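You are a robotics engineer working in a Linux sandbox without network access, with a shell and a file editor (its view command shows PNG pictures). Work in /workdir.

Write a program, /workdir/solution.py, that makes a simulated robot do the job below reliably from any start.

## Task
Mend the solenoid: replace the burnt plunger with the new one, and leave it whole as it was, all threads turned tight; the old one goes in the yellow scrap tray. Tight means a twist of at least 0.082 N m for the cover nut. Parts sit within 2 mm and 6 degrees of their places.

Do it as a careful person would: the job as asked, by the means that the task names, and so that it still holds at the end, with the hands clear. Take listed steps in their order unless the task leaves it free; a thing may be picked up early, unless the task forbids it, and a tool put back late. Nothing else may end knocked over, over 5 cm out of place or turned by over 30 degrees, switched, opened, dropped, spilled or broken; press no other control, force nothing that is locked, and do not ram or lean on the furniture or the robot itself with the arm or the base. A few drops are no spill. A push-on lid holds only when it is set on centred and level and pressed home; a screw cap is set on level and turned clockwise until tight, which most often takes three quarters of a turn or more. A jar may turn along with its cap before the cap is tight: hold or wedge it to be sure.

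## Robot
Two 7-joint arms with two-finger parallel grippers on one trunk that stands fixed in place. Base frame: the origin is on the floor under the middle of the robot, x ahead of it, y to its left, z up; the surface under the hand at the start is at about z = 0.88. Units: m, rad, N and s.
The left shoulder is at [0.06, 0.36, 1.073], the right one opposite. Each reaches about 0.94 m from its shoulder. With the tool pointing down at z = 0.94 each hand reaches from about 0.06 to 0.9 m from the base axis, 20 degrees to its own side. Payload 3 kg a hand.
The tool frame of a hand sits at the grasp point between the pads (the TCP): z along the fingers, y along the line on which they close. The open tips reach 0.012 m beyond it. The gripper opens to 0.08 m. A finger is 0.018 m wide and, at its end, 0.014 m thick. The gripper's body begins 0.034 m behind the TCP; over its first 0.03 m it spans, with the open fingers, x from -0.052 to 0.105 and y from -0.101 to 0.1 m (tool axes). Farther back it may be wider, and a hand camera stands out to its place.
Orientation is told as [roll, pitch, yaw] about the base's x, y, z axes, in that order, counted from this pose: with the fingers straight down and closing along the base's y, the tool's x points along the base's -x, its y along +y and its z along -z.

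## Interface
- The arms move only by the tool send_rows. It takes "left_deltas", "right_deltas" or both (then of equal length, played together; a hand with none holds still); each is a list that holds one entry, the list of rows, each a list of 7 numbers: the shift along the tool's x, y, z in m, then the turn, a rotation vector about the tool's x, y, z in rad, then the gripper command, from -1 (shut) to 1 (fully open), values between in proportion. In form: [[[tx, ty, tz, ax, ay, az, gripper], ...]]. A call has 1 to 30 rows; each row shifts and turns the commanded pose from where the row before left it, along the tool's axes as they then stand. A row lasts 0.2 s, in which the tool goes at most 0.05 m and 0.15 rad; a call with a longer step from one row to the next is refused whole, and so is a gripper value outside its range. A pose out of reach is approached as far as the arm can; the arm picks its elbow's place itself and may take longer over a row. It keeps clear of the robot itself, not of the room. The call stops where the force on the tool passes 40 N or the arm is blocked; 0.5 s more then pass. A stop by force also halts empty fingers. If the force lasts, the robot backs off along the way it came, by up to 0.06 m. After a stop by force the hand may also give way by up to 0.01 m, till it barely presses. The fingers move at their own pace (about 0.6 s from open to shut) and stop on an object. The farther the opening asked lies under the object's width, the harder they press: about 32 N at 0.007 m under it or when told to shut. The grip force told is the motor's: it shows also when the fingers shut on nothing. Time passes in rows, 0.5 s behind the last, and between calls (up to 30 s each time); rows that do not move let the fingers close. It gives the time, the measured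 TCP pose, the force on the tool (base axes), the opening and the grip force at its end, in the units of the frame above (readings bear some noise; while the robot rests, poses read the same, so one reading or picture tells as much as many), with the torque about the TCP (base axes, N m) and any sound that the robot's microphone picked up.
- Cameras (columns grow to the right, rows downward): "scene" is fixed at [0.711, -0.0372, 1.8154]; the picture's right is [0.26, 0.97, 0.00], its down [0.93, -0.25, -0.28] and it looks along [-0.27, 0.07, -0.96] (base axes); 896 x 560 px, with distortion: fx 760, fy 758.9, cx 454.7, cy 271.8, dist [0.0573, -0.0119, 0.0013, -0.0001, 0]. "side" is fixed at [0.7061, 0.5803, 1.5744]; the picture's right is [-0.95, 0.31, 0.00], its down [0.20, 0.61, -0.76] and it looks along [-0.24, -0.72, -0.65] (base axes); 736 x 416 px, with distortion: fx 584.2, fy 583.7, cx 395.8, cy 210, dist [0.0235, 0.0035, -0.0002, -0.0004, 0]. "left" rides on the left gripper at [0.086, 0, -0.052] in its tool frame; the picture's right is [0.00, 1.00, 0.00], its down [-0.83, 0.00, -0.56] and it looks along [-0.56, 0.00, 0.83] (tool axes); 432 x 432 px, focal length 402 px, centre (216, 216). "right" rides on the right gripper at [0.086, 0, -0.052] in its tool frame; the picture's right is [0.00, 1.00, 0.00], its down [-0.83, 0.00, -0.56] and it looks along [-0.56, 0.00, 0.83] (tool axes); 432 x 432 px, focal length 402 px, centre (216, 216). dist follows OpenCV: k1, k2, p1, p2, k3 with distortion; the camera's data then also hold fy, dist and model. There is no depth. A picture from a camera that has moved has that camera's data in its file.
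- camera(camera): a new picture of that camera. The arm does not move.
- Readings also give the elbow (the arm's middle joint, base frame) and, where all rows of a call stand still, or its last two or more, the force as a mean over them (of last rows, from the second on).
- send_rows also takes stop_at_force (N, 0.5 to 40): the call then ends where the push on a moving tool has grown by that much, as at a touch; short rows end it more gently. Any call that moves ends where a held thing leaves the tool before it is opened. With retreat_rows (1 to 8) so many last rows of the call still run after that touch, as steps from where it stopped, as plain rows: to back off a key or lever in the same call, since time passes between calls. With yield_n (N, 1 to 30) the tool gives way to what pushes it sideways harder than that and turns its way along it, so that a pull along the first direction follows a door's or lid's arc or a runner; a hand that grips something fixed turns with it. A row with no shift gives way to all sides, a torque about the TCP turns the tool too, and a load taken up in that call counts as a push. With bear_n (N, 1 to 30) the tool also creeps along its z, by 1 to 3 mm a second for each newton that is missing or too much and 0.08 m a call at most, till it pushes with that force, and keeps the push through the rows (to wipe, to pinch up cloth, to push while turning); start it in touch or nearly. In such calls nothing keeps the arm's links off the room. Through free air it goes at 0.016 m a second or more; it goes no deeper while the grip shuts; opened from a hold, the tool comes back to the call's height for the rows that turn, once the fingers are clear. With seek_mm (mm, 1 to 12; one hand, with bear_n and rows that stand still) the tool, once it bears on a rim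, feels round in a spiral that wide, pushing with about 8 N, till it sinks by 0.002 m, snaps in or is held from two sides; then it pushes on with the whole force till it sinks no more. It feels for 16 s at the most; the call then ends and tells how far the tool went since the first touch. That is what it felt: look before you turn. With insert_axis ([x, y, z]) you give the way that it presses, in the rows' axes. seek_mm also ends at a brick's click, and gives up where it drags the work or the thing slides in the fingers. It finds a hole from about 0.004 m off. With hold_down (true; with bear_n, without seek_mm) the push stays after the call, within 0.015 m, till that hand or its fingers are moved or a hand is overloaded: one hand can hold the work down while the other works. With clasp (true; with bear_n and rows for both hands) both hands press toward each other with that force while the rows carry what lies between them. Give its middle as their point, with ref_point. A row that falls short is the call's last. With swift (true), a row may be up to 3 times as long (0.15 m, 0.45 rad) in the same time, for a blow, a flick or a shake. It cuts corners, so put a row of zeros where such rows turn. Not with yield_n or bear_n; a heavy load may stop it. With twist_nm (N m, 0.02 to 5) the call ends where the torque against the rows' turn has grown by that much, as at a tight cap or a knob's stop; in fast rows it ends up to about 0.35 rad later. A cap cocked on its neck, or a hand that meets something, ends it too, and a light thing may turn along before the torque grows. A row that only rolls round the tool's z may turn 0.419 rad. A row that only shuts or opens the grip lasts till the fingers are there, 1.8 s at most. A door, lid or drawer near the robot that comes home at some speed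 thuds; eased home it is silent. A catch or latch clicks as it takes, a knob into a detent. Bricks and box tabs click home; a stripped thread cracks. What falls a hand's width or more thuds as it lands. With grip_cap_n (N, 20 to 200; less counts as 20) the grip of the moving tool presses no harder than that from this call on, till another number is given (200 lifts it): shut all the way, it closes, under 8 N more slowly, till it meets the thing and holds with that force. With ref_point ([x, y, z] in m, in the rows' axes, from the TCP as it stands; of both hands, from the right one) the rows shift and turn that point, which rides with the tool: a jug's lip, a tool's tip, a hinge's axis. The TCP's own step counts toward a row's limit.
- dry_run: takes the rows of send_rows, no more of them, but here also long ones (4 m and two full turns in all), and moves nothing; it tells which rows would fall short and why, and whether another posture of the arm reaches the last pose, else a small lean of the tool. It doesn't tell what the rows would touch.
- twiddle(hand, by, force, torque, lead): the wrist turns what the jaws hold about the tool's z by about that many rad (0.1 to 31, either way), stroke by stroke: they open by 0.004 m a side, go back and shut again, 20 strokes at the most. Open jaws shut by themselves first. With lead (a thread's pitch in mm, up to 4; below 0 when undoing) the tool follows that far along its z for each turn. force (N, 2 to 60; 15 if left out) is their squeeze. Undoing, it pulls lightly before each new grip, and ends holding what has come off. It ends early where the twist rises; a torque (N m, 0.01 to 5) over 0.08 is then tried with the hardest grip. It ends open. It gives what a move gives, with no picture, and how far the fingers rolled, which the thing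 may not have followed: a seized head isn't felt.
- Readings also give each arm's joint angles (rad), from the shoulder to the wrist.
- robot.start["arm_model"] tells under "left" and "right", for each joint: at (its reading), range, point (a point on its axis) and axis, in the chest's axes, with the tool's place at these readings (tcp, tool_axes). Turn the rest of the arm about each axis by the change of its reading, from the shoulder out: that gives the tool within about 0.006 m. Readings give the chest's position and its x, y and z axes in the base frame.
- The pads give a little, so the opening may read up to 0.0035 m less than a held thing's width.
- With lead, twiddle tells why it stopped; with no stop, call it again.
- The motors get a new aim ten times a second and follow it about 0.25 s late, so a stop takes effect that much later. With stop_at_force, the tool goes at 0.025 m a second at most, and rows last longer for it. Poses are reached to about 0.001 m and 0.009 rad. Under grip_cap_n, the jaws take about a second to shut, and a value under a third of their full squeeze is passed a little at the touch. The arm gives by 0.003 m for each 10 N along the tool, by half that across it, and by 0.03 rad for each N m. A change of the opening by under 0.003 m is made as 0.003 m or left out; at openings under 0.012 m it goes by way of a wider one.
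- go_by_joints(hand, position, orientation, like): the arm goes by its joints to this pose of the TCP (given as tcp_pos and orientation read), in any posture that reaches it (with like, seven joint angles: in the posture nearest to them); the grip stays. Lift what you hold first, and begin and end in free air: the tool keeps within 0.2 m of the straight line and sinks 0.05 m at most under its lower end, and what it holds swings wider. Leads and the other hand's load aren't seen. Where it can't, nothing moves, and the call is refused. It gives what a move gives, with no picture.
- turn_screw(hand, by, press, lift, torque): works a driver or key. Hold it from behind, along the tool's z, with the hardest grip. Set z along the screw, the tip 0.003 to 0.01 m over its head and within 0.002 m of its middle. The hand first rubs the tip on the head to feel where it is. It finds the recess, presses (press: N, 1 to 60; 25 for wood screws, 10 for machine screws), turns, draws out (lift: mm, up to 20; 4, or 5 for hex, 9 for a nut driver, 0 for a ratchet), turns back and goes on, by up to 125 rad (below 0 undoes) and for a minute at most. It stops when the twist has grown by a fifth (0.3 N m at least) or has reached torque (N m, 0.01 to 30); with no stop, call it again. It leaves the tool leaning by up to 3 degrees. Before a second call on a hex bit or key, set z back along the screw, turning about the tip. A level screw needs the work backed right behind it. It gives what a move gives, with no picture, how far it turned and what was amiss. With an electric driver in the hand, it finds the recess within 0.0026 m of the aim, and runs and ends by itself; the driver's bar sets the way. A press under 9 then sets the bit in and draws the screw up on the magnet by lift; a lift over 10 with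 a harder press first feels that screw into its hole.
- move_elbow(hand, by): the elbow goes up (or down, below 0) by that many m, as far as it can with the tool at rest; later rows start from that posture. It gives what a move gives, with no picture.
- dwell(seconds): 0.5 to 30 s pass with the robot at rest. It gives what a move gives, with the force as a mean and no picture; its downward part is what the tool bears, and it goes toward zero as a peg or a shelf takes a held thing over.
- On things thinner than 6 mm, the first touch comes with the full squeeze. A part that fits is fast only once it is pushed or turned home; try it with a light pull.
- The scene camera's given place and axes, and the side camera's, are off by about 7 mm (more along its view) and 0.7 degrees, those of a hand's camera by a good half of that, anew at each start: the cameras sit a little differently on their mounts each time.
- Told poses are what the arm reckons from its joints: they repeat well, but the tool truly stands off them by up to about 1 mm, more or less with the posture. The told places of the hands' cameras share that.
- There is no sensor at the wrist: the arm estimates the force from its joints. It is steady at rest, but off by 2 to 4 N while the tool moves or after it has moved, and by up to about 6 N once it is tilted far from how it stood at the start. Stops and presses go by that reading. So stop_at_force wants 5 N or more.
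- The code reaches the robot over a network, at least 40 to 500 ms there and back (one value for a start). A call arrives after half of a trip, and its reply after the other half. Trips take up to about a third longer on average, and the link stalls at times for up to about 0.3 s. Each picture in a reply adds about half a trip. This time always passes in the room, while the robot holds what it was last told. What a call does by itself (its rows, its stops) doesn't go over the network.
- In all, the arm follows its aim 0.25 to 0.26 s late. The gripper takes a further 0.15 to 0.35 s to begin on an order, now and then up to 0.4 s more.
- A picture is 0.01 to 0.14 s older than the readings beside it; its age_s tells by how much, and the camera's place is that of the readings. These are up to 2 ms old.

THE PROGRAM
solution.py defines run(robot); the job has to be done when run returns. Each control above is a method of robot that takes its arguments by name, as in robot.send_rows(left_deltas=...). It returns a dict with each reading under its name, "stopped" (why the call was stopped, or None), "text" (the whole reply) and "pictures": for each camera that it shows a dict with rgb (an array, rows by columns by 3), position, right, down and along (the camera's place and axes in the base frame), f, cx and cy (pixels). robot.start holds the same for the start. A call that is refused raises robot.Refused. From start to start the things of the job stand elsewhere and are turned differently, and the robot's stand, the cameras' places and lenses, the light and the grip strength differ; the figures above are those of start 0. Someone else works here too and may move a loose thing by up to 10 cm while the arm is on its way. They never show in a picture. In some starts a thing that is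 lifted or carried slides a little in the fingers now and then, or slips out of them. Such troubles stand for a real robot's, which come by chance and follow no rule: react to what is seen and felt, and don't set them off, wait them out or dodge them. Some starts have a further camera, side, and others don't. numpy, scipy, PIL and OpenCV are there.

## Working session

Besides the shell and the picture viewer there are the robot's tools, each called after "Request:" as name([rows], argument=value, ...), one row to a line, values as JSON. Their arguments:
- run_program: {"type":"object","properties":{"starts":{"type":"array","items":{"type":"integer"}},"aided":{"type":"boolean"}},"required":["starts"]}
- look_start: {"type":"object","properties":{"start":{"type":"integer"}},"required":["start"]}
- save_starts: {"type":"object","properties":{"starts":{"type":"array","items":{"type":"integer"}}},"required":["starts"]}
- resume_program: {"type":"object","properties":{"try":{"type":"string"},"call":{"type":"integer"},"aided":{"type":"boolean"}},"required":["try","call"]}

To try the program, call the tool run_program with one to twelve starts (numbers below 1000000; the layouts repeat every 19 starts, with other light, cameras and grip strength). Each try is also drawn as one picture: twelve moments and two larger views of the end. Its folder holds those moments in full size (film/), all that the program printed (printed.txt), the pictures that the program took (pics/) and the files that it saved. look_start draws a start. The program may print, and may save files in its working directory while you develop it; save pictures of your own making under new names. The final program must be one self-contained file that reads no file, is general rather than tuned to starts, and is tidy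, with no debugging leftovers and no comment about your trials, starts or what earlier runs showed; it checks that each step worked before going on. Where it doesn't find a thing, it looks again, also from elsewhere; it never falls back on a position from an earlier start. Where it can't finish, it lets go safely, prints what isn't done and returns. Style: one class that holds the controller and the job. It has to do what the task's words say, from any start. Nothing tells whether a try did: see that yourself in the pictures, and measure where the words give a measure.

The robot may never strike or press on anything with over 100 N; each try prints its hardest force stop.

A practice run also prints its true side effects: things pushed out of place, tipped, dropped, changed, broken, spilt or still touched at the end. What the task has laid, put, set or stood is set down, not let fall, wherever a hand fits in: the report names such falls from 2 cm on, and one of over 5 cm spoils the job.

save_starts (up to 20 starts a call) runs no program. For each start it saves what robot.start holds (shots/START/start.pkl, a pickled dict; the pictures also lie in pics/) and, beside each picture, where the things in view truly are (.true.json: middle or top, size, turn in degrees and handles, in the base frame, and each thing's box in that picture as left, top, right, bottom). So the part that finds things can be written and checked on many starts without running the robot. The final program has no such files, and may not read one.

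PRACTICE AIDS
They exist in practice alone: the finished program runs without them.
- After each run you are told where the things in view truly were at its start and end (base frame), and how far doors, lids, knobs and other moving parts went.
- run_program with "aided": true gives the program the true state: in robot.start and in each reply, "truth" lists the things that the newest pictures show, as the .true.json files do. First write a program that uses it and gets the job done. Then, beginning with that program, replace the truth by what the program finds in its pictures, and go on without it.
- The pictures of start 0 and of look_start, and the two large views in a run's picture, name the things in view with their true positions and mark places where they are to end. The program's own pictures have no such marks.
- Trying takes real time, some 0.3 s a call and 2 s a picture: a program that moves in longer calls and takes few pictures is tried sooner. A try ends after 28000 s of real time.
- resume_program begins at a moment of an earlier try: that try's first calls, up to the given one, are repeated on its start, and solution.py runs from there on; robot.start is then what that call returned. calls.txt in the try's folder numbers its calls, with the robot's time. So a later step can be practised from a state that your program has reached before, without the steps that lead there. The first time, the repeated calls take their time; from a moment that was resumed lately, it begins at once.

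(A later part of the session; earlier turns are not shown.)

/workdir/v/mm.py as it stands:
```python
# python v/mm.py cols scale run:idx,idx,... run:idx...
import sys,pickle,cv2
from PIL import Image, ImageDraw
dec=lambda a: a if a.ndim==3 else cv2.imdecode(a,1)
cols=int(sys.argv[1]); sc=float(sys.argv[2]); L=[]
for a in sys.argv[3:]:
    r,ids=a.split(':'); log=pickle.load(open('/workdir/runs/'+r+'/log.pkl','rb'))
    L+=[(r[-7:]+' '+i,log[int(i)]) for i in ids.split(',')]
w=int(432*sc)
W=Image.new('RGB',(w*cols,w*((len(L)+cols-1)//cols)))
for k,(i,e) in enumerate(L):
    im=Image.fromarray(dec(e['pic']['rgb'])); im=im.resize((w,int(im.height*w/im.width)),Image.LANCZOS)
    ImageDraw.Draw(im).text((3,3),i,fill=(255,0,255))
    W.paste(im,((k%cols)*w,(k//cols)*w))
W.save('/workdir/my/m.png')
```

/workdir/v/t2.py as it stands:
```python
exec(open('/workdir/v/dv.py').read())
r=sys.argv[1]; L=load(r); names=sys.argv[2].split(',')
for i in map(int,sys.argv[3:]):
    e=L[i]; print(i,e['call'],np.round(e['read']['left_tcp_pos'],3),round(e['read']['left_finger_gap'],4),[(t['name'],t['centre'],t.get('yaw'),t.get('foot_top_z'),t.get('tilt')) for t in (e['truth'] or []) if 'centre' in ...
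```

```bash
cd /workdir; cat src/a_geom.py src/b_parts.py; cat dev/flip.py dev/hooks.py dev/state.py dev/drop.py
```

```text
"""Mend a solenoid: take it apart, swap its burnt plunger for the new one, and screw it together again."""
from itertools import islice
from types import SimpleNamespace as Record

import cv2
import numpy as np
from scipy.optimize import least_squares
from scipy.spatial.transform import Rotation

MM = 1e-3
TURN = 2 * np.pi
UP = np.array([0.0, 0.0, 1.0])


# ---------------------------------------------------------------- geometry

def wrap(angle, period=TURN):
    return (angle + period / 2) % period - period / 2


def heading(angle):
    return np.stack([np.cos(angle), np.sin(angle)], -1)


def bearing(vector):
    return np.arctan2(vector[1], vector[0])


def rotation(vector):
    return Rotation.from_rotvec(vector).as_matrix()


def rotation_vector(matrix):
    return Rotation.from_matrix(matrix).as_rotvec()


def at_height(xy, z):
    xy = np.asarray(xy, float)[..., :2]
    return np.concatenate([xy, np.broadcast_to(z, xy.shape[:-1])[..., None]], -1)


def apart(a, b):
    return np.linalg.norm(np.asarray(a)[..., :2] - np.asarray(b)[..., :2], axis=-1)


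def frame(origin, axes=np.eye(3)):
    return Record(t=np.array(origin, float), R=np.array(axes, float))


def upright(origin, yaw=0.0):
    return frame(origin, rotation(yaw * UP))


def outward(pose, points):
    """From the coordinates of a pose to those of its parent."""
    return points @ pose.R.T + pose.t


def inward(pose, points):
    return (points - pose.t) @ pose.R


def compose(a, b):
    return frame(outward(a, b.t), a.R @ b.R)


def relative(a, b):
    return frame(inward(a, b.t), a.R.T @ b.R)


def yaw_of(pose):
    return bearing(pose.R[:, 0])


def tilt_of(pose):
    return np.arccos(np.clip(pose.R[2, 2], -1, 1))


def tool_axes(yaw, lean=0.0):
    """Fingers down, turned by yaw, then leaning about the closing line (above 0 the camera swings overhead)."""
    return rotation(yaw * UP) @ np.diag([-1.0, 1.0, -1.0]) @ rotation([0, lean, 0])


# ---------------------------------------------------------------- the parts, as stacks of prisms (sizes in mm)

STUDS = 38.45 * heading(np.arange(3) * TURN / 3)


def circle(radius, centre=(0, 0)):
    return radius * heading(np.linspace(0, TURN, int(np.clip(4 * radius, 20, 72)), endpoint=False)) + centre


def evenly(loop, count):
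    length = np.r_[0, np.cumsum(apart(loop[1:], loop[:-1]))]
    marks = np.linspace(0, length[-1], count, endpoint=False)
    return np.c_[np.interp(marks, length, loop[:, 0]), np.interp(marks, length, loop[:, 1])]


def lugged(radius, tip, taper):
    """A disc with a tapered lug round each stud."""
    angles, flanks = np.linspace(0, TURN, 1441), np.radians(np.linspace(taper - 90, 90 - taper, 61))
    slant = np.maximum(np.cos(wrap(angles, TURN / 3)[:, None] - flanks), 1e-6)
    lug = ((STUDS[0, 0] * np.cos(flanks) + tip) / slant).min(1)
    return evenly(np.maximum(radius, lug)[:, None] * heading(angles), 150)


def oblong(length, width, corner=6):
    directions = heading(np.linspace(0.01, TURN + 0.01, 41))
    return evenly(corner * directions + np.sign(directions) * [length / 2 - corner, width / 2 - corner], 120)


def prism(colour, bottom, top, outline, *holes, measured=True):
    return Record(colour=colour, z=np.array([bottom, top]) * MM, measured=measured and colour != 'grey',
                  loops=[outline * MM] + [hole[::-1] * MM for hole in holes])


def unmeasured(model):
    return [Record(**{**vars(solid), 'measured': False}) for solid in model]


def cover_model(z, holes):
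    return [prism('gold', z, z + 3, lugged(31.3, 7.7, 18.6), *[circle(3.5, stud) for stud in STUDS if holes]),
            prism('gold', z + 3, z + 15, circle(22.5)), prism('gold', z + 15, z + 18, circle(19.8))]


def plunger_model(colour):
    return [prism('grey', 0, 36.8, circle(10)), prism(colour, 36.8, 40, circle(18.6)),
            prism('steel', 40, 41.1, circle(8.75)), prism('grey', 41.1, 62, circle(6))]


def stud_model(z, bare):
    """The three studs above a face at height z; those that aren't bare may carry a nut."""
    model = []
    for number, stud in enumerate(STUDS):
        if number in bare:
            model += [prism('grey', z, z + 3, circle(3.6, stud)), prism('steel', z + 3, 92.2, circle(3.1, stud)),
                      prism('steel', 92.2, 94.1, circle(2.1, stud))]
        else:
            model.append(prism('grey', z, 94, circle(7.2, stud)))
    return model


def part(name, colour, model, period=None, tilt=None, leeway=1.0, **sizes):
    """A kind of thing. Its origin is the middle of its foot, and period the turn after which it looks the same.

    centre: height of the patch by which it is spotted     grip: height of the TCP when it is picked up
    width: the fingers' gap on it                          room: radius of bare table that it and the fingers need
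    home: height of its foot in the solenoid               mouth: height of its foot as it enters
    take: height of the TCP when it is taken out           opening: the fingers' gap on their way in
    handle: height at which it is gripped when fallen      leeway: tilt from which it drops back on its foot
    One that topples easily then lies at tilt, with its middle at the height lying.
    """
    radius = max(apart(solid.loops[0], (0, 0)).max() for solid in model)
    return Record(name=name, colour=colour, model=model, period=period, tilt=tilt, leeway=leeway, portable='grip' in sizes,
                  height=max(solid.z[1] for solid in model), radius=radius, upturned=False,
                  **{key: size * MM for key, size in sizes.items()})


def on_its_back(kind, width, handle):
    """The part as it is handled when upside down: taken across its flange, stood on edge and drawn over."""
    return Record(**{**vars(kind), 'upturned': True, 'leeway': 2.0, 'width': width * MM, 'handle': handle * MM})


SEAL_MODEL = [prism('grey', 40, 72, lugged(31.5, 7.5, 20), circle(24)),
              prism('blue', 72, 77, lugged(33.35, 7.85, 21.6), circle(23.6))]
PLUNGER_SIZES = dict(centre=40, grip=64, width=11, room=35, home=20, mouth=41, take=84, opening=15.5,
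                     handle=55, leeway=0.08, tilt=1.32, lying=17.3)
OPEN = part('solenoid', 'blue', SEAL_MODEL + unmeasured(stud_model(77, range(3))), TURN / 3, centre=75)
CLOSED = part('solenoid', 'gold', SEAL_MODEL + cover_model(77, False) + stud_model(80, ()), TURN / 3, centre=85)
TRAY = part('scrap tray', 'yellow', [prism('yellow', 0, 27, oblong(115, 90))], np.pi, centre=14)
NUT = part('cover nut', None, [prism('grey', 0, 11, evenly(6.8 * heading(np.arange(7) * TURN / 6), 30), circle(3.25))], TURN / 6,
           centre=10, grip=15.5, width=11.5, room=28, home=86, mouth=94, opening=19,
           handle=6, leeway=0.62, tilt=np.pi / 2, lying=6)
COVER = part('cover', 'gold', cover_model(0, True), TURN / 3,
             centre=7, grip=17.5, width=43.3, room=50, home=77, mouth=94, take=94.5, opening=54, handle=11)
SHIELD = part('arc shield', 'red', [prism('red', 0, 1.2, circle(20.9)), prism('red', 1.2, 18.7, circle(9.3))],
              centre=5, grip=22, width=17.8, room=34, home=61, mouth=82, take=88.5, opening=25, handle=13.5)
BURNT = part('burnt plunger', None, plunger_model('grey'), **PLUNGER_SIZES)
NEW = part('new plunger', 'orange', plunger_model('orange'), **PLUNGER_SIZES)
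ON_ITS_BACK = {COVER.name: on_its_back(COVER, 62, 1.5), SHIELD.name: on_its_back(SHIELD, 41, 0.6)}

class Flip(Dev):
    def __init__(s, robot):
        robot.start['pictures'] = robot.r.camera(camera='left')['pictures']
        super().__init__(robot); restore(s)
    def spoil(s, item):
        """dev: makes the part lie on its back"""
        s.set_aside(item); s.choose_spot(item); k = item.kind; yaw = s.azimuth(item.pose.t)
        g = leaning_grasp(k, item.pose, yaw, 0.55); pose = item.pose
        s.travel(g, yaw, 0.55, k.width + .015); s.lower(g + .015 * UP, yaw, .55); s.lower(g, yaw, .55, .003); s.take_hold(item, pose); s.rise(.03)
        s.travel(pose.t, yaw, -1.5); s.move(at_height(pose.t, s.table + .135), yaw, -1.5)
        s.held = None; s.grip(k.width + .02); item.lost_at = pose.t; s.rise(.05); s.travel(pose.t, yaw, 0)
    def test(s, item):
        s.set_aside(item); s.trace('FOUND', item.kind.name, tilt_of(item.pose)); s.fetch(item); s.trace('FETCHED'); s.lay_down()
    def steps(s):
        s.cover.fitted = False; s.cover.lost_at = np.array([.62, .28, .88])
        return [('flip cover', s.test, s.cover)] + 2 * [('spoil', s.spoil, s.shield), ('flip shield', s.test, s.shield)]
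Dev = Flip
ATTEMPTS = TRIES = 3


import pickle, traceback
np.set_printoptions(precision=2, suppress=True, linewidth=200)
class Spy:
    def __init__(s, robot): s.r = robot; s.start = robot.start; s.Refused = robot.Refused; s.log = []; s.last = robot.start; s.owner = None; s.n = 0; s.tag = ''; s.out = open('trace.txt', 'w')
    def __getattr__(s, name):
        def call(**kw):
            o = getattr(s.r, name)(**kw); s.n += 1
            if 'left_tcp_pos' in o: s.last = o
            for l in o['text'].split('\n'):
                if 'ound' in l and 'round' not in l: s.say('SOUND', l[:120])
            if o.get('stopped') and 'as much as' not in o['stopped'] and name != 'twiddle': s.say('STOP', o['stopped'][:130])
            if o.get('stopped') and 'as much as' in o['stopped'] and kw.get('stop_at_force') and o['left_tcp_pos'][2] > 0.985: s.say('TOUCH', o['left_tcp_pos'], o['left_contact_force'])
            if name == 'camera':
                c = kw['camera']; pic = dict(o['pictures'][c]); pic['rgb'] = cv2.imencode('.png', pic['rgb'])[1]
                s.log.append(dict(tag=s.tag, cam=c, pic=pic, truth=o.get('truth'), call=s.n, mount=(s.owner.mount.t, s.owner.mount.R), read={k: v for k, v in s.last.items() if k not in ('pictures', 'text', 'truth', 'arm_model')}))
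            return o
        return call
    def say(s, *a): print('%4.0f c%d p%d' % (s.last['time'], s.n, len(s.log) - 1), *[round(x, 4) if isinstance(x, float) else x for x in a], file=s.out, flush=True)
class Dev(SolenoidRepair):
    def trace(s, *a):
        if a[0] == 'STEP': s.robot.tag = a[1]
        s.robot.say(*[float(x) if isinstance(x, np.floating) else x for x in a])
def run(robot):
    spy = Spy(robot); job = spy.owner = Dev(spy)
    try: job.mend()
    finally:
        m = job.map
        pickle.dump(spy.log, open('log.pkl', 'wb'))
        pickle.dump(dict(map=m and dict(corner=m.corner, room=np.float16(m.room), heights=np.float16(m.heights)), table=job.table, spots=[(i.kind.name, i.spot.t, i.spot.yaw) for i in (job.cover, job.shield, job.new, *job.nuts) if i.spot]), open('state.pkl', 'wb'))

import zlib,base64
STATE=pickle.loads(zlib.decompress(base64.b64decode(b'eJzsvW1wVGeWJlhlQVeBuhtwTFmwNqLKSKDMezMTKWYMRHShijaypwuxW4iZMLBbiJoycndbdDcfuzbUbiPRZQRbILqNcLeRHEZixpJcRqLXCK9BrorIG7F/dvbX/NmIjY3Y2IiJ2JjYiNl/83P2nHPzZt573/O+972pTKVSdZ57y2UrP+5H3vO85/uMvPA/nP9W14mN3/rWt8795X/7F5fOf/un51/o+un5lq43e5/+Ly/+9k///N+9+dt/8U//avPv//t/++ZvF+795n/f8l9eO/vT8xvgPRu73vztH/d+/8ebP77z5m//w+n/7Z/+e+f8m7/9v7//8F/8K/f/gPf8HnzHf/zP/9e5X/RNvvnbc21X//a9fxh9s/f8q2/+yX9x4xK8/h34/H/33/zhf/0vpzrwY7fuHPyz//xm7384/dW//E//1ffOnj1LZ3XpZ/9q+Oz5777Z+/9mJ/6fwpX/dOL34I8//8sLf3H2wvlNPz2/GY7h/cfDX//b//OVN3/773L/4//36n9/6OyJDfCeC3/5l+fOt/588Od/+fbZn1/cfPYv8F82n//9ExO//91vCQQCgUAgEAgEAoFAIBAIBAKBQCAQCAQCgUAgEAgEAoFAIBAIBAKBQCAQCAQCgUAgEAgEAoFAIBAIBAKBQCAQCAQCgUAgEAgEAoFAIBAIBAKBQCAQCAQCgUAgEAgEAoFAIBAIBAKBQCAQCAQCgUAgEAgEAoFAIBAIBAKBQCAQCAQCgUAgEAgEAoFAIBAIBAKBQCAQCAQCgUAgEAgEAoFAIBAIBAKBQCAQCAQCgUAgEAgEAoFAIBAIBAKBQCAQCAQCgUAgEAgEAoFAIBAIBAKBQCAQCAQCgUAgEAgEAoFAIBAIBAKBQCAQCAQCgUAgEAgEAoFAIBAIBAKBQCAQCAQCgUAgEAgEAoFAIBAIBAKBQCAQCAQCgUAgEAgEAoFAIBAIBAKBQCAQCAQCgUAgEAgEAoFAIBAIBAKBQCAQCAQCgUAgEAgEAoFAIBAIBAKBQCAQCAQCgUAgEAgEAoFAIBAIBAKBQCAQCAQCgUAgEAgEAoFAIBAIBAKBQCAQCAQCgUAgEAgEAoFAIBAIBAKBQCAQCAQCgUAgEAgEAoFAIBAIBAKBQCAQCAQCgUAgEAgEAoFAIBA0M3ZsN22NPjuBQLBSoCQXl3fseEW34Ysi7QLBmoP96lyW8uIICPTOznZugxfgZZF4gWBNICrRhlW6JLGx9/qyXrzVfnrXju9z2+ld8KJIvUCwKjDb04yM61frQGrVd5O893+/OPL99h/sUrb2H8AL/azk66365PMW5hAIOCRY17yca9dsktsYE4TkvXj9B97iDzpfjW/wR3iJk32N/pCocYh/QCAwgKTHZG1rZF2zcpdkN8oGEakv3nrVG3nV2R3f4I/4ksIAej0iSffQeAwafccFgrWCkPTrjG+NwA9oFnFfgAditDAQEf7Tu73ru9s6dkS2tg7442mOBrQqRYISwjoQWAoQI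0Hwu4eS6hyI/1HWEFdlOJD0E6/yS7kvwSdivBC8uyT7Qx3FkY7iFLePwIsMGQzo9QujRsL5FHRMAHckql0IDwjWOSJOeJ8FisuMba6KciDwg7uLH6orOokwvDAYo4fKu4kDvDsdLZ27IltLJ/xRpYETBv3CrJOoDoajURYIyzlyQEi50GgMAsH6QUgPIG26RALF24ydzkmyL/E9Hf3adR2luR/eEdX5y58gFtjfWbzeWXzQWZyJ7g/w7/vjtFCmFl7fMOsocW0FLjZMCjFPY+nm3GovWxN6U0IgWB+IGAeBC69ECt7y7h0duo3hgSWUcG8+ttSDRM/jC/AybwpUPhZwg7fYuXtPZ3nbvQf+oBKEzzQ6DcSktcT0F2c3XG6FHOLxiIraBHdnl6pXNPonFAhqDcZrUPLtlYjhqEaYTeLt88HBzoHOYU4JIAEfhlcPxkyF8CeIGt7aU/xsT3Euun8Gf44zRZh4eOUkWalRdJyjHXD9Fc6IBzHK3kq8aXjHls2miEDQ/ECDOuZdKLsCiS2WOjbGxJoX8BIZLHd691DYN+3ZHdIDNqF8wwvwctx+UD9GLOGN7Nmy1ylvW/bCH+JUEXBOoqaSoOmEdR54S4UnmEBHOGJK6lZEBeHsEwlbCJofvuMt6nwI/IRIEec0gm2Qc6SG3j0n9lzYU7ylKAaf4R8vwKu9IYMi/gkiidf3vre3uBDZ34M/hhkjTD9abSVBy1HcHuc6N5bZgguGxGKrvrcmwWBRUqka/bMLBOnhk8WOqEviaMmV2I5csdzZEZNrTr59LvCu7fGm9nhLIOuZskKQQQFfoheuKSaF+jEkCe/6Xu/B3rauHbS1dcF/wJ/CXFGmHAuNRUtp0W33HnhDiSrYkIkSgF3enWimxLOuxDYRNCUCotj1g84ySSwFDkUQq449l3jh1go6ckPf3sG97+8tfri3+EVUM/gC//g+vNoXMi3inwhoorurv+sUbf3w72G6CHHPiEFT0fEZu1/a0+EzRbsmkKLGZxPtlEhqllRoCZoWUZ7YgbY8mRzkVzy0p3gbhdHZy20qGXg39noze73lva1d20vKwA74t9Yu+BO+cCNuTjAf6yB6uNhVHOkqTgX7CPwhzBUVvnndQl/R81l0g9eQLFA34eIqXPQ22UyJZG9JRaegecHrFO2kUSx2voVr9ut7i3d5IeelHQmis6unqxfE+2RJKTgF/9YPf+mBV3ZEtso7h0oMMdvljXZ5U13eJ/TPUfxLmS06ytwTI424kqLjM2a/6/ME8OIhQ2RFF8xNMlbCmV7GUtBGPwoCQRJYX8UQSsN+lJvdpFws7TmNstkWk/Q4K7zTdamrCNI93lWcDOkFU/Sf4/jSJXjPqcgW/cxcV/FJiSxaMlszu+B/LZkoZwyViCfMHHqtRU9o4c17iJxxGDUUXZCFc5AmWSvhBDBT9WgoXtLox0Eg0IFipeFA6e1XT4MlDo9/C4gCKOSHUHq2oKvxwd5uo5z7rDDfVVzq8q51eXcC7aC8T9Efr+Eb8G1T3B77+HyX95RYY3/mWOYM/G9/mD2eELn4PBSmEVV/4Zitsh2FV4BFio/2ntbGWAwe0iSzpZIYxlabxZwZhrJzaTAhWAtQ8rHgeYYHG55xzi4hJaM/6lYwcMXnXd5XXRsy2zLtoCr4Wzv814YM/Blf/ITbQx9yMgcyh4EphjPFu5niA/zncIU4nhKn+EwUYxBOk9HzXGwfhbf1oOaiib5wzlN7S6acMmaqWS0HVPSl64lNshr9ZAl+VxDhEHiC4UmGR1q1VELKx0UyJDRijzzhZg5m+jIDmUFQFfxtEP6rD/7qlrlkV+ydw5nLmeL1Eld4YxlvGv9Z4Y3DQCcOfL/CHmY9xsxx0R2/ZxyUl15dREbxrqI7NfzHBPsmlE6mrXUNRVq0he9J/bbErypYRYTqpPpV6yWug3SAhKHXcqprI0MW5zJXMkWQ+4lMcTpTnAnt0/THMXj9XJlWzjCfWcgUnxOBTBCHLGd2Z+EfYToBmrkMnDIYYpUkvUbHdMG2LYOvXEO9RB+nMSojCXZOiU+UYrjTMSfIgLlU3tiyS8IyglVHxPFRtl9iqkcG5SgwXuZREDcCa5xhuGIxUwRhv5nx7mW8mYz3MLTP0B9v4hvwbTPcHvv4IvLHpuxL2d3Zfdm34H9lLpkgOnlOdBMlFV7Rias7Yf7qAzJBleZOLHazAlfIWxF2KX1MX08bjsSY6uy1rTV0zXrFmhHUF7z9EtY+NuGCWzJeOruOkgchxCFIH8shsnic8b7JbM62ZTuynaWtA/5rcxb+jC8+5PbQh7qzh7JHgCzezp7PFn8F//B546XsJuKORYU+9IoNp97MxLWiK8Anju+LRSNn1PeiVhd04SrpSF9Ry+juRFwhpeCMq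SJf15MjpLGYGn82+jkTrE/EjJewBjLfMVw2XRyUJ5AqPYE8znRke7K92f7siezZ7FBpOwv/1Q9/7SmTib9V3nkhezVbvJUtfpwtfpYtfpn1RvCfxBxvA3ccATqJ8YeNIqPTaKIKEdDPFVA/wHr5RCGPlWR5lNkkyJ/L+G4Utc5uf9QlggEbc/W+rpFHRXUx9RAVOhHUDWVTpqyGwFPcH7JkLvmppCYmQUn9JtMNvFC8nS3ezxZns8W50D5Lf4SXRrIXyyTjbxfxj5VPPcl6o1lvPOtNZr3ZrPck+20H/99nl8+Ib24B9VRYpttCz+EUHqQzsIsWSZ+5DtpIOzpD0Jmq0Ena5NJYtv5nUc8rV7UbpShTfT/b9iOix+h7kQqhCOqKiFYy8IMT4WQQKnAzU8k5NAxgxd8MYn0BpR1JYD6< truncated 30146 characters >gO2j5SkDIpaTSaw4SlNzwU+sUDxELFHTq7e1SZLWPG6fReAoGzrZVMtTbmztjqwRNeo1q7DMTfVptbTAOMjj8Orq0JXsYT4YKs+Syt96YNdRpTOZxzzxIT5yGbOZPIEytMMQ1l5SuN5ZIs0f6xcRVGTrGI1ImOaQa75sdNER1IHQ9PMdEqipdgg72DVS14neMFrV7rMaSRP8WnYcbh98X9QpFUuA+DrlBklym9Za+5UazM1gp39V8NmMGzzRE5UjQ/zytJHrQtIM6WHO20alM5NHFeSOD6uZgusHpWqLEwKfiJZtP1HjRKFtfVXDA/ptWbLyEdVgc6UgzCTSCo+0juWiBkhhZFSbotWCtWuvbwYRtwXFnyepsa/nBf6K3MXGEWBCkaTJDWitRyypQxQrllPPbYhddzCMRkAK2Unm1YdlY5nhkL2aHK1xgscd7mwdmz6rfTEqcSU6AjlZ7aq9am1SwvW1q4zzKNzMVpFOqoLZlYxP9yGksKR/mBZiHISMqRR5mynHNhnv9sX6VeCBpXsV65bHqs3lSeQJDSZTTGVdBg9I0M171TMdMEL+4QNXtNaEJF1z1ibGnVNjjTvAY5SK+f1T7+VUtBi1JTk/WSH3esbfdQs1zcpqJEU3rAIYlQZqezDDLhr+LdevLb38be/wMtAgrkQc6NGYvvtvHISkGSi+FkMhrIibtuS/Gi8IEh65RoNM2pSMH/EqptsmsHt/R2gsdRy1AOr2cbDVZwzuFaMlNh/n1xKCVXpSmq0zrsbU4LYlIm0W5BCFuWjBP8mm8XVou2bVrt03hokhBhpaCWRSe8r1JQuIcfO7B3EqzuBVveA5snXL8YVpxITs+dVkzI7WoqdjSaQyNl2VfihgEAoc5UZ38BrScEcEdvGsW0UUpmwUlRPvDpQqxEOvCMQtZJysg+TnVdbIuJnF1UcSDbV5dqkZo1jN5puwqeZpttKGWMRXjJ7NvmcLcxI1DUBrWY2rSYnd2U/momQVhR+3Ehusfmud9AEvbG3b693DYxxuLiDeGk9HYN2D7+SC76sLAoGq62Gcme+TUn187EYwLC2cNHvoMgpR5X5IMdT9H+9iap5ChW1NlaSUSMpp0TzJFBbUtKoaOQ06jSXjjN5yxrPbVz9WXGGO0NEJs+ltrtH0rADJyEsXlXWbbWXzMjXyiKNQVJ/LQp++fA7r4qoRtp7NZM4021KKo2P+PjL+absuDFOK4qP/uhM1cT1SnoFtabeGnWYIptqWEcCUjUzPDj5fgzF33wissZZG9N5VnrmpbNP7tehS7RKnGpQqmKeTIyBp86gre5a48JVfRyxHMLyCx9X1jCFjbLz+odilwW3tDZyprlFiaXtMW/+lGFkOqMGqTM91HY85r6sbm3U0TTPEjewpaw5xx3DdWMeXhFrKfl6TKXdfKqxziW70nPVXoHOJ6lNnUoaSxD0ECA3UFJIu+7jNCICVX2cMFjfw5WJK3nI1ai5RtlgrK9wpvHKhYu7QeZC9WjeY/iXZ8Z8cSoPM3+D7Z+T0Gi1bvPqmR9LNXFipvqFkGuhHmfAqFr0vIb9OPrqa02qcC0dr3aXkS4ZymZyQKXQP/DyJISr6ztaLC7WqSOAlfW8OzoHpXp/c+TcYlxvY2gpScM1GcFuU03OZgmwtX1+OIzTcrhxGXxHnOTGqKvLNyHpOMoZ5owzs5anESe+QDsPXDb6SmpNDnBN/aq2V2CZ3BSkf+sb/4cK9CtunNRB6BpfWpXxvfA6jsoMN6WkmhB7+OyMioXOqNIkAlf7SNumSvGRf75Yz2HVG824C13DmqR2pm2rRDNRuXBY87viQIkoGPUgGvp5ArU87JbR1D/rM3lXcTpfcAlJuUt+qsA1QzfKSl5erLY+4rKpMtxbi0usJnoXXsipgkMzZCRdgqHm5tsbU/EqqBq4Ri2SoLSxfa7ajuJZnHKjG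V5h6jZjbD5Ki1rd2Sba1EWtBC6pnrt00dna0k35JwoU87AvRlPQbEjSXflJVXkJiu+pZENVcrP13fbVUvmYm6bGTjvrS0sTndsYN1a26OaElLI0LKsq1NNKZz2xikwNbqZVomXMZcRXzk3yOo1mvIR5OqWxfWh45HddyCUm0rylrbpJYjHXWp1JpFEt0yxXU4ecJt+2vlDcTTFncDzf2tAdn6lxZ+qya/ccpLlIi8hbbNGuXJ4u1yrIcqjCGk9lMtVYdamcg3VGYPinZoZQsSqMrglt4tRIQ0PP0sK1XHmuas8tzM8SN7AZn4gSTF35qcR6zDJ9bnespkVQHcy5lEHetKFl/WG1Pl1TU73apFK+QOtU/8rVsdlS0YyFFY2vTbKM6qCrKOdgzO2r/M6MrsroLIZesBbDHfUNN0ur1EbloarlMpXcTZz1fdQjWKNY9ZxLZc2yiTkOz2RBG9vNR9KE28OlGnbl0Kt4zRZLdeQSdVMwwokJVfn1rC2jOigsoTNISNuL3AtujhOnupgmkltNadR2yIysW+rTVbuFyzRQRevxqMOTHTHrWS9KbY9XO+jMoVhKs775eyzpN1xsYVfTvOpXqlupwxenm1wRTj6o0nFnZQrVR1nR3QiW0DRlZOUpja0WMw58PrGekahtbBldqur5ZOnsZoOHo1aHVk9krfhMbMEYP2rXdkOXdjV7N1I10VC7J36lhkU5yifa4RGRxIJS6K92OScVDaE+aglzHzReHbYELN66x7opqvUgw4SJ9ortUfvHSjGVm8yX0ShwwXu1kbqhcTqXkhspe1hL9123HCtsYhjxwAx/qlVKSdhmr5NCotwHlsjYKq7QGMOQYpLctNR6nmDC7PnVSb6MqIxN5sBoFNSYPNf13NjlnA3nREoY1tB9t3Dk+0yim7kQTQcox+6qORONVlCyxuuhh4TuActfmiKs9ljKin1/0f5UA/8Sxr2v0pqk8VCsoYd4LSESdWe6kOszw3BtUh3skXrLNXbPzQ77CjdyBQdMy4xankr47tfRl6QhLU0t1RKrfyQ3/cQ5aimn6yVMYF+dp6n5XBGNAjvKOaqga/O9RkrhHF1IZk1Std4FHyJGPsO+tk+R1tauq9NIw5y8XsnqHObunMEks9Tj7pImn6/BR+l3GayBF1lgNXlc5XiB1jW+Fn9mzs0e4cTVikdrTetVKKWMTfTWz7qz751ZmTFW3ai5hFHk9bkZgurA2HPldZVN0YrFBOrt/64lDPmsnauVyM/bz3Utg+QKIXXt7OxaWoane1U37y1hwLdg7UBns3EZVpFlZ9UrfmsBlvdqM0jC7uCrayDzlUTqb5ncYlIdrVXliDWhhKaHKaK/lpJE0yFGeLWZfrV2weiA+ia4OmJQx1lVP+NMCKHJoYnOY0CvAWW0tQFr+a9PQvCh6cxm14ZRHSe1koFi6/cm/25Ao2mvjq5de3CmfZNdQjokNIZleYAd4DSw6pO8BGsHGr26OUlA7y9Zr9C3amVZQDM6qT2zDadErObwLMHagiaIJj9yc8Cyl6B+WBENy8AyjKVVm1olWGtY9fiYoHawaPCnnxU0RwM6xjGScKnrndUZFSVYe5As0WaGiQB0Y3pwbMRJYIHerp6uzq4d6AWs/3QmgUBQW2iEXzsqBzttdoCx34prPQ6wuEHzLKh0cqS+85EEAkFtYT28prTy+50qcY7Nh6DpD5ZmTFDNYz1b4QoEgtoieY5MZOH3JzZtQeseewoGMx/Ktc51alQrEAhqDcNkl+iiHxugFExgiI3pEg+fQNAcULtscUs+M8woNB0hNjtLnHwCQVPAcuFXBw0dVMZ/r8FevwKBQA+LtZ8fAcRO5G6eKnKB4HcdViu/OqyHnYzdVOXhAsHvNszLvm6GTsKspkZflEAgMCFhfLtu1s3qjU8SCAS1h3544ADf+G9g9eccCQSCWkIZ6Te4uwedd9pefjKUSCBocgSz93b9oPNVp2zVsz36ZH6QQNDkYGZtkj2vbcAnI38EgiaG3ppnSmyjM1akFlsgaEbojHkpqxUI1iGidvyODimjFQjWIRiHnVTNCgTrDbynTkplBYL1B9ZLp87BEIEXCNYDGA+dTLwQCNYvoqa7LO0CwXpFVNZlWRcI1i3irjpZ2AWC9YqYq65TmlgJBOsWEUddpMJVFnaBYH0hUOWlrFUgWNco6fGholYRdIFgHYIbMSxiLhCsO8gkYYFAIBAIBAKBQCAQCAQCgUAgEAgEAoFAIBAIBAKBQCAQCAQCgUAgEAgEjYVa3SA1DgLBegPWJqubVCcLBOsKfr+RThmuLRCsb0RbC0mDIYFgnaLS/TvYpGmgQLDuEG7z72/SDFggWI+IjvTATfr8CwTrD8xsvh0yelcgWI9gR+/2d7R1OLs7X90lw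i4QrBvER3XBqj7UsUNEXSBYZ4ja620dxRERdIFg3SEq6Ds6ilMi6ALBuoMIukDwO4C4oA91eMu7RdAFgvWFqKCDkLd1nN5dvO1n0YioCwTrBRXPOwg3iPjp3aGIuiTHCgTrCOWg+tFyqO10LF9O8mMFawXSU2GlKOfMRTJpgvVdEuIFawrcRGhRPlNDyZSVlHjB2kNocQo3WpDHsxqEfXYnXh2QtV2wdoCKe0gRrXRaEGmvDmFpl+IXwZpBSYMPJB39TH6rBXlAq0VY1kWLF6wRRNZ00DV9YS8uU88FkffqEZZ30eMFawKxdR2eypFyzFhSwFaCmLNObqWg8WCX9usYMiZ5F4m3BRfCVEJycjMFjUXssQwt7xQtjmSFyZOaDK5TfNgnAjdShF7QGITWoehTGVrhQd7bOoofSjO1FAgoVOkcH3KOwM0VwResPsoCX1mKIs9lsM4v7z7ageUeEkO2RjmrNtpFXnwkggYjssaXl6LYg0lL/RBWc4qOnwaV0pldoW2gokXBzQRaFbkXrCbUuFx4MQpp+LjSF0c6vDsd/aLpp4XaYj684T2+DlQgki9YHSj2fEngQwtSWMMvLnW0dILwi6afEuoMmfDWjvzZL5mNglUCmZ5cmA6TwEO+e1TwQeY3dnrzouinBzckLjYw7pZULwhWCf7jqIbpnN2Du0GTD+SddPv2zoFOUfGrAzcGVh0JK3WKgtVBqFlLLFLXAwIeSHxL5/7O4c6DnbDe93QMinqfDvyMd2Xeu7QjEKwGIoVe1K2ltL7vqMg8CDqIPWj2YNJL79W04DL0pOmIoDGoyHvEiMeU24puX5F8EXeBoHkRiHvMV48xpIroD4YWfRF3gaBZ4Yt7PCi/KyL54SVfKm0EgmaF70qKJd9FckOjK76/ibQLBM2HUE1NVOz5BX+X9MURCJoakUK6uNiHVnvpdycQrA9E2jioS700shUI1huYhV561AsE6xWSCiIQCAQCgUAgEAgEAoFAIBAIBAKBQCAQCAQCgUAgEAgEAoFAIBAIBAKBQCAQCAQCgUAgEAgEAoFAIBAIBAKBQCAQCAQCgUAgEAgEAoFAIBAIBAKBQCAQCAQCgUAgEAgEAoFAIBAIBAKBQCAQCAQCgUAgEAgEAoFAIBAIBAKBQCAQCAQCgUAgEAgEAoFAIBAIBAKBQCAQCAQCgUAgEAgEAoFAIBAIBAKBQCAQCAQCgUAgEAgEAoFAIBAIBAKBQCAQCAQCgUAgEAgEAoFAIBAIBAKBQCAQCAQCgUAgEAgEAoFAIBAIBAKBQCAQCAQCgUAgEAgEAoFAIBAIBAKBQCAQCAQCgUAgEAgEAoFAIBAIBAKBQCAQCAQCgUAgEAgEAoFAIBCsD5z/gxO/B/83/LNLf/YX3ef/8Pr5LQPnt574DvzpT8/+2Tt/euni+W1/+vsnvvW/fudbQz3raWv0fV/LaPRvI5tstdoaLUtrG43+dWSTrRZbo+Vo7aPRv5Bssq18a7QUNQMa/RvJJtvKtkZLULOg0b+TbLJVvzVaepoJjf6tZJOt2q3RstNcaPSvJZts1WyNlptmRKN/M9lkS7s1WmaaE43+1WSTLc3WaHlpXjT6l5NNNtut0bLS3Gj0ryebbHZboyWl2fH/t3c3obqudR3HDyQRDhxkmmUdLTXPSbc7mzSqXaM9KJAMysHeUMmBiDJXai8UkUhGCDVwGE2saOYgIhwER86JhhHYmwNJMicq6CSKIGrts/ba+1nPel7ut+v6Xdd9f77fZ6Bnrb3v+7qu/++37vXst/T5kedNp2QdpE+RPG06IWshfY7kcdPpWBPpsyQPm07G2kifJ3nIdC7WSPpMyZumE7FW0udK7prOw3pJnyx5bToL6yZ9uuQj0zlYP+kTJuW8DulT5rZNz/92SJ80t2x6+rdE+qy5VdOTvzXS580tmp76LZI+c27P9MxvlfS5c0ump33LpM+e2zE969smffrchuk5R3oCuH7TM45HpKeAazc94bgmPQlcr+nZxi7paeBaTU82bpKeB67R9FTjNumZ4NpMTzQOk54Lrsv0POM46dngWkxPMk6Tng+uw/Qc4xzpCWH/pmcYQ0hPCfs2Pb8YSnpS2LPp6cUY0tPCPk3PLcaSnhj2aHpqMZ70zLA30xOLaaTnhj2ZnlZMJz077Mf0rGIe6flhD6anFPNJzxDbNz2jWIL0FLFt0/OJpUhPEts1PZtYlvQ8sU3Tc4mlSU8U2zM9kyhBeqrYmumJRBnSc8WWTE8jypGeLbZiehJRmvSEsQXTU4jypGeMadMTiDqk54xZ0/OHWqQnjTnTs4eapKeNGdNzh/qkZ471Tc8cEqSnjnVNzxtSpCePNU1PG3KkZ4+1TE8asqTnjzVMTxlaID2FLG16wtAG6TlkSdPThXZIz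yLLmZ4ttER6GlnG9FyhNdITyeVNzxTaJD2XXNb0PKFV0pPJ5UzPElomPZ1cyvQkoW3S88klTE8R2ic9o5xreoLQC+lJ5RzT04N+SM8qp5qeHPRFel45zfTcoDfSE8vxpmcGPZKeWo4zPS/ol/TscrjpWUHPpKeXw0zPCXonPcEcYnpK0D/pGeY50xOCtZCeZB43PRtYE+lp5jHTk4F1kZ5nHjI9FVgf6ZnmbdMzgTWSnmreND0PWC/p2ea16UnAuknPN69MzwHWTnrCKeWoQXrKmZ4AbIP0nG/b9OljS6Snfaumzx1bIz3x2zR96tge6ZnfnukTxzZJz/3WTJ83tkp68rdk+qyxbdLzvw3TpwykM7AF02cMSHpp0+cLXJFOwrpNny5wTToL6zV9ssBN0olYo+kzBW6TTsX6TJ8ocIh0LtZl+jSBY6SzsSbTZwkcJ52OtZg+R+Ac6Yz0b/oEgSGkc9K76fMDhpFOSs+mzw4YTjot/Zo+OWAM6bz0afrUgPGkU9Ob6fMCppFOTl+mTwuYSjo7/Zg+KWAO6fz0YfqUgLmkM9SD6TMCliCdo7ZNnw6wFOkstWz6bIDlSKepVdPnAixLOlEtmj4ToATpXLVm+jyAMqST1ZLpswDKkU5XO6ZPAihJOl9tmD4FoDTpjOVNnwBQh3TS5ByoQTprUg7UIJ03OQdqkE6clAM1SKdOzoE6pJMn50AN0tmTc6AG6fRJOVCDdALlHKhBOoNSDtQhnUQpB2qQTqOUAzVIJ1LKgRqkUynnQA3SuZRzoA7pbMo5UIN0OuUcqEE6n3IO1CCdUDkHapDOqJwDdUjnVNKBGqRzKudADdJJlXSgBumkSjpQg3RS5RyoQzqtkg7UIJ1WSQdqkE6rnAM1SOdV0oE6pBMr50AN0pmVc6AG6dRKOlCDdGrlHKhBOreSDtQhnVxJP8XLH3t+95W+HfROOr7ifpi9oAs9liIdYZG/zYm4Cz3mkw6x0N/kSM7v3HxJPuaQTrHc7zIs80+TL/yYSDrGor/L4NTvx9/3AZhCOsoqYJcxX/cfvR7cPVsDmgAnSSdZB9xkeAE8uHvtkBbQCzhFOs2aYJdRTwJPi2CnDnQBppDOsh54yvHAni6CpzsyvgzSa0YbpLOsBZ4yswSuHPUeYnrFaIN0lrXANfOfBYZUwX4bpFeNFkhnWQdcM/F9gcPbM7AG0mtGG6TTrAMeseRzwJVPf/3gcAukV4xWSGdZ/h8xqgHOPQOcqgBf/3GDdJblv8TX/+sK2C8B8ccN0lEW/3Lxv1UA0o890lmW/mrp960/9khneevpL5d96cc50lnedvanp9/XfixBOs/SPy39U9/4S68YLZHOs+xP/EW/8zUg/jhHOtLiPzv+x4rAu/44RzrS2w1/gfjf/NOBh+OvAXCDdK7byP9Ln3778FeZW5hQBwMa4aoTTv5tImWWgz5J5zzbBqN6oE4/TOuFKU2hHXCWdPJT3bBIMxQpinMFMaIjhneHrsBZhqZzTU1RoieW7YwKfXG7NQ6+E6EycIBH0Rw2HWsojdKFsVhzVOuNlw/9BajewsRC9N4Z1Rpjqfao2RzHX+oDy9BzfUTKY26FNFUgy50Ftkmv/RHsjvk9okOwKnrskHh3zO2RAS1SoUi0CBaivxaJ98YSTTKsR8a+9AhC9NYj8c5ovUtGVYsiwWK0WyQnEhLvjWVbpUqnnG4WnYLFaLNTTkcjXhqdF8vtbnn6obG3DRyivVY5m4p4ZRRplrq98rxeQUla65XVtErzjyyHX2PvGThMS72yplbptFvGDxBwiHaKZcjcx5ti9eUyZYaA27TSLGvtlQnVcn475myiMkE5lElHfTLzh+sQlECDdNMjM3+4+kARFEirBfJ4b2b8UL2BcnTQHPHcR8tjDkoDZUjXxhYeN3K9AZTBo4biAEbiUUNvAONp+GFDbwCN0vLTxsqKQ3dgVbTbHPGgaw7gKInm2OYTh+rAqlAdqgOYhOrQHsAU6nfH1WcoDqBrFIfiAEajOBQHMJoSxXGqOhQHsAoUh+IARlP3meP643oD6Bu9oTeAsdR84tAbwFrQG3oDGEu9Jw69AawFvaE3gPE01BurrI7a5wnUoNYTx9OPqQ2ge2rXxvHiiIdcawCDqN8ah5sjHnGFAQyhTmUcKo07O6+1lUbtUwTqkWmMW50RT7nCAAZQ5yFjO4VR/wSBmiT6Yu/7kTV9V1L/AIGa1C2MLfz+jPpnCNSlXmecbox19Eb98wNqU74zLqtgaGWsoDguv+Gqf4hAXarUxthXPPxzWkNxYBM0WBz9dseTd3nrnyNQlzabo8fy2Pul5PpHCdRFdSzfG1ev+mcJ1OTB3XLtMbk5uuuPg78jJXOgQC0e3L3tMvUxszo6KpAT9587WKAGy9bHI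xcpjo4a5PT9p88XKMvyDbKlDjl78+njBUrTeoE02yFD7jx9uEBpXv7YneYbpMESGXjb6dMFynPzlx8fv1pskda6ZPg9p48YKE+BItm/wKqKRH8AuyzeIIcusZIOGXWf9Y8SSLBkfxy7Qt8NMuEm6x7h9Tb7Ezioz3IFcuoaS1ZIzRbpoDyuL+zP8CHEIgVy+gILF0iFGpl8V7VO7fbG3tEiCLE3gMv2x84l+iiSOTdT/qyObekdFYIku1O4bHfs/PxlX8HiSNeHhxCk2Z3F5ftj/wqNlMmCVyx1LsP3Un8gx5T+mHON1bxKHMa0TVQgyFG8PVbUH8vv/rzt0xzIUaE5eu6Opbd7wX3TG8hRvjQ6qY1lt3UO525VWyBEjbZouy+W3M35DLhjbYEQFaqiblkstzU1GFgO6dvEFilfDI/QBnsMW5paQIKhpTC3FhYqhiWWnGTwSpUBqlOvDK7YTu532VThoTeGl8BSNbANtvaog76Q+1JIPtplTO4lfwwbfH8D/SD45Wgo+loFe4xLvgEaSSPh90SB28h+YRpIv28ncBDhL044/rv/UvuSPy/6R/orMCH/C+30zp9rVAA4wMj4m6CJTOuAmdt96y8WVwI4gBKoxeQamLjnB/95Iz2Ag+iBWszpgfE7f6QFdAGOogvqMb8NBsX4ZA0caIVay0cfeKuwGgs2wpHX8CrQDxiEfqhI+YaYWRLOFzcYUw/pe+2fKv0wuTSUA27gyaEyuX442xXOFzfw3FCfdDPcLornNQP20Atp0sWgEnADhdACCgGNoA7aQB+gBXRBK6gDxFEFLVGrBvwuJhxCE7RH+R7wz7PhFoqgTUoXgXPGLlqgbZYtAOeMfTRAaRZ7BJ9ZAM4ZtzEVJbkM34O7VwY74ED0HTWEvxxX0Xtw9+buLv4+3ITMO+ttYwpK8CR5+5EvEbuDkT+fd+e9TUzA0uxF73zmy6R+aOQd+daoe/5PBrLsZbJMjV/quoK/Peqd/sFH0HKXSzLjaXv5S4/JvvRviVpnf+wtp1X+7SWzvtOeewazoi/+ZWlrx+vcx/Hor2/ezq21ZvjHJ39tp1GXafud2vNg9vOLL8HM3C+W/J6GsH+mhz6x64cnpNyVBqShxMXrMv9r/jLZ72cMp8am9l2eYm7wa6/n2IyUutKQJCx/7brMjv0Cwe9jAntLS7lV1F5LrdxXe3c7y9y8z92BphO/XD5aGJhe11HrWbu9lS/PEnGft/5Wp27pdGQnpvdVlL6DVte9LNchH/C74EssvcWBWyoKrQxM/2sofQetrntZos/R7Q3b/Dtqa1zWv4bSP39u3csy66v53EW3NWrz76a1cdnGKkr//Kl1L0vypNuZsyXupL1JWcdayl69zTUvT+6Ma0/YMtdb0qk71+p6k+so+7Mnzm9ZUudbd7qWu9qSTtm3+vubXlPJK7e32lJkTrfudC19tTp3PY/1rKvkdVtbazkSZ1tito7dQZlrJXYtv8OZdZW7cntrLUXidJe9Zt/2ca7ZlZW7cntrLUX9813+ij3by6km11bqyi2utQz1T7jUFfu1n1Otv7ay125rreWofcZlr9erfZ1qjdXVuXYrqy1NvbPmadd9qsm7r79T805veUqfLse49lNN3nvtnVrqLJeg3Co51f0zuvr3u9Zzqsm7r71TY06tFLP/hBpLe/2P9F077GDTdz3Evu9+qbWWZ/7f3MY6js96+o6H2/v9L7Haksz+u1lZ17FhT9/vGPu++yXWWw5B78z9oJ8Le/p+x9v33c9ZbUmkvAcPpXto2tP3zvNWyXl6kTznkJgfi/qQf4SXecV88w6N+aGwi3lPlgt6emU877ic75u+e45xrTk3jec9luCXP3Zn7yXra3F9WTeRwxya9ZOhTy+C411X4M3kUEfG/Vjo08vgFNcSec+dY5wU+QOpT6+D01xD5n2vOc5piT9SAOnFcJq9B/9Y6M3kcReI/Y38p9fDqfab/FO5PzWTW++GZVJ/swHSa+JU+8z/uewfy7eng6d7sFT6FUDnrjP+h2bSNwhPd2HB+F+90svidLdRAN4juLkXKoA7rq8A9sM99q2CdasCuGc/BTDmt5oP+RHpnU9YpAB0QPf20gBz/7iJDrhatw7gvr00wOkOuD2XmuDU7mkC7ttHC1w5tAVG1UH6AFKbpwy4b+sFcNNRVTCsENJLanjr1MEG7acMrhw9zwphf+OKFUJ6iZxvX23wyLHDfDIEWmHULqqEDdhjJYz90nV+/rfUCld7OKUZHu2RWtiEfdXC5Ifawe87pFdY11LlkF4Xl7CfbpjcCztTPXT2t+vgB7IBB5JeC5dxK/0wpknSq816viWeP/LSEeu0h46o2RBK4vR2H+uHA12RXgeXUkX4Ajh0v4cUxI2ySC+FS6km1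MSoXR7bFepiPbZeFb7taGmLJzSFf8J2TSqLjT9WlK4KbbEi2+4KbdHOBk9vC4WxIlsui0eqihY2V1nwFVuuikfqivjO6gp2o5rIbOqsktATjKki6uyjhmDPqodFVQtci0phMXUCV6FOWFCVwP49/sirD8aqEdi/54ZUHQxWIbB3B8+qOjivQmDPTh1bfXBcbcA+NbkltKvsUc+2pbSh7Mz5ZWCCT3t7r27/KTvbyKBLlYAZPuWQInhSB+mb5bZctgJ0wUmHN0Gbf66Wa7VQDSiDmw7ZrVOVoBRYx6KFoBOeOHC7lALTlq4ErfDY4ft1uhYUA0urFCo5asv0ApNWaAXF8NjlWkEvsKx6oZ56gb2oFKqpFtiLaqGaaoG9qBYqqhXYhSqhpjqBPagSoioCtqIeSKoG2JA6IKIKYFvKf02ln+05+D0ssZ+q2LNVj4T9duTTN9qPws5WPf2etKSPVdbZqqdmU9LHK+ds0VM59/fqTVDQ2ZqnQ246x2sn2ZrnU246x2kf2ZpDUm4+TztsD+0jM5rPJRy+i/aRNR0zmebztPaRLTo+4+bzlPaR7SnlS2sn2ZbTMm46T2sn2ZLTU246T2kn2Y5SXkp7yXaU81LaSbajnJfTPrIVpbyk9pBtKOfk+pVzcv3KObkF5Zxcv3JObkM5J7ejnJNbUsrJ7SjlJEmSJEmSJEmSJEmSJEmSJEmSJEmSJEmSJEmSJEmSJEmSJEmSJEmSJEmSJEmSJEmSJEmSJEmSJEmSJEmSJEmSJEmSJEmSJEmSJEmSJEmSJEmSJEmSJEmSJEmSJEmSJEmSJEmSJEmSJEmSJEmSJEmSJEmSJEmSJEmSJEmS5Dq8+NZfeM3HL1773otve983PfPMMx/6lV+6eN3Di9c/d//ef3z+g2/59G+/9/69z776E7/xh+/82v17X3vuP1/6owfPv/Dw4tufe3jxhsvP+eovf+XZX/vKF+6/+MXfeveb//ffXnv/mcdcfs53XH78+j8/+cSdj3/nc0/+39P/ce/r//cKL7zw8Ys3vu9Vl//pw7/6c7958V0PL7778qf70o//3V98/U/+8v6Ln/3Tf3n1D3/wz3Zv6dnLW3rT5ed8/aVvvO1TP/KJ+y+++IP/+BPv+fnP7V7yzZcfv/7PTz5x5+Pfc+6WvveVTfrAC79+8ZaHF299tMC//eM//9JP/ff9ey/dec1Pv+oNn9y9o7dd3tH3PXf/xb9+zz9/5qWPfsvlT/TFz/3VG173qd0rvv3y49f/+ckn7nz8uYN39I3HH7+8o+df2aQPfOTDH7r4/ocX77i85DsfbdR//f3nX//777h/758++s1v/cLdN17e1k9+9fee/cx7X7j/2fdf/eCPX9x5ePGuy8/98rOfufzYm+7f+9dPfvhvfvF3/mfnc3/0Z3738efefXjxA5ef++//8OWf/bE/+KGDn/v+Nz/+3He/8JF3/T8NGAUd')))
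def restore(j):
    S=STATE; j.mount=frame(*S['mount']); j.table=S['table']; marks=np.arange(500)*MAP_CELL
    g=lambda k: np.float32(np.frombuffer(S[k],np.float16).reshape(500,500))
    j.map=Record(cells=at_height(np.dstack(np.meshgrid(marks,marks,indexing='ij'))+S['corner'],j.table),corner=np.array(S['corner']),room=g('room'),heights=g('heights'))
    j.solenoid.pose,j.tray.pose,j.new.pose=frame(*S['sol']),frame(*S['tray']),frame(*S['new']); j.solenoid.kind=OPEN
    for n,(c,y) in zip(j.nuts,S['nuts']): n.pose=upright(at_height(c,j.table),np.radians(y)); n.fitted=False

# forced drops: each carry lets go once with some chance, somewhere on the way
class Drop(Dev):
    def __init__(s, robot):
        super().__init__(robot)
        s.rng = np.random.default_rng(int(abs(robot.start['left_tcp_pos'][0]) * 1e6) + SEED); s.dropped = set(); s.travelling = False
    def travel(s, *a, **k):
        s.travelling = True
        try: super().travel(*a, **k)
        finally: s.travelling = False
    def send(s, rows, **o):
        if s.held and s.travelling and len(rows) >= 4 and not o and np.abs(np.array(rows)[:, :2]).sum() > 0.05 and s.robot.tag not in s.dropped:
            s.dropped.add(s.robot.tag)
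            if s.rng.random() < CHANCE.get(s.held.kind.name, 0.5):
                n = int(s.rng.integers(0, len(rows) - 1)); wide = row(s.held.kind.width + 0.008)[6]
                cut = [r[:6] + [wide if i >= n else r[6]] for i, r in enumerate((rows + 3 * [row(0)])[:n + 3])]
                for i in range(0, len(cut), 30): s.readings = s.robot.send_rows(left_deltas=[cut[i:i + 30]])
                s.readings = s.robot.send_rows(left_deltas=[[row(0)]])
                s.trace('DROPPED', s.held.kind.name, n, len(rows), 'from centre', apart(s.tool().t, s.solenoid.pose.t))
                s.note_slip()
        return super().send(rows, **o)
Dev = Drop
SEED, CHANCE = 1, {'cover nut': 0.4, 'cover': 0.5, 'arc shield': 0.5, 'new plunger': 0.7, 'burnt plunger': 0.7}
```

```bash
cd /workdir; python v/t2.py 021_start5 "solenoid cover" 3 4 5 6 7 8 13 14 15 16 2>&1 | tail -14; python v/mm.py 4 1 021_start5:4,5,6,7,8,13,14,15,16,21,23,25 && echo ok; ls runs/021_start5 runs/021_start5/film
```

```text
3 14 [0.6  0.25 1.  ] 0.0039 [('solenoid cover', [0.624, 0.276, 0.889], 16.0, [0.88, 0.898], 180)]
4 25 [0.58 0.47 0.92] 0.0614 [('solenoid cover', [0.573, 0.474, 0.903], 166.0, [0.849, 0.957], 114)]
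5 27 [0.59 0.48 0.92] 0.0614 [('solenoid cover', [0.579, 0.478, 0.903], 166.0, [0.849, 0.957], 114)]
6 29 [0.6  0.48 0.92] 0.0614 [('solenoid cover', [0.586, 0.485, 0.903], 166.0, [0.849, 0.957], 114)]
7 31 [0.6  0.49 0.92] 0.0614 [('solenoid cover', [0.594, 0.491, 0.903], 167.0, [0.849, 0.956], 114)]
8 33 [0.6  0.49 0.92] 0.0614 [('solenoid cover', [0.596, 0.492, 0.901], 172.0, [0.849, 0.953], 120)]
13 58 [0.58 0.47 0.92] 0.0614 [('solenoid cover', [0.572, 0.474, 0.905], 156.0, [0.849, 0.96], 106)]
14 60 [0.59 0.48 0.92] 0.0614 [('solenoid cover', [0.578, 0.479, 0.905], 156.0, [0.849, 0.96], 106)]
15 62 [0.6  0.48 0.92] 0.0614 [('solenoid cover', [0.586, 0.485, 0.905], 156.0, [0.849, 0.96], 106)]
16 64 [0.6  0.49 0.92] 0.0614 [('solenoid cover', [0.592, 0.489, 0.905], 155.0, [0.849, 0.96], 105)]
ok
runs/021_start5:
calls.txt
film
film.png
log.pkl
pics
printed.txt
solution.py
state.pkl
trace.txt

runs/021_start5/film:
00_542s.png
01_576s.png
02_576s.png
03_606s.png
04_606s.png
05_640s.png
06_640s.png
07_679s.png
08_679s.png
09_716s.png
10_716s.png
11_736s.png
```

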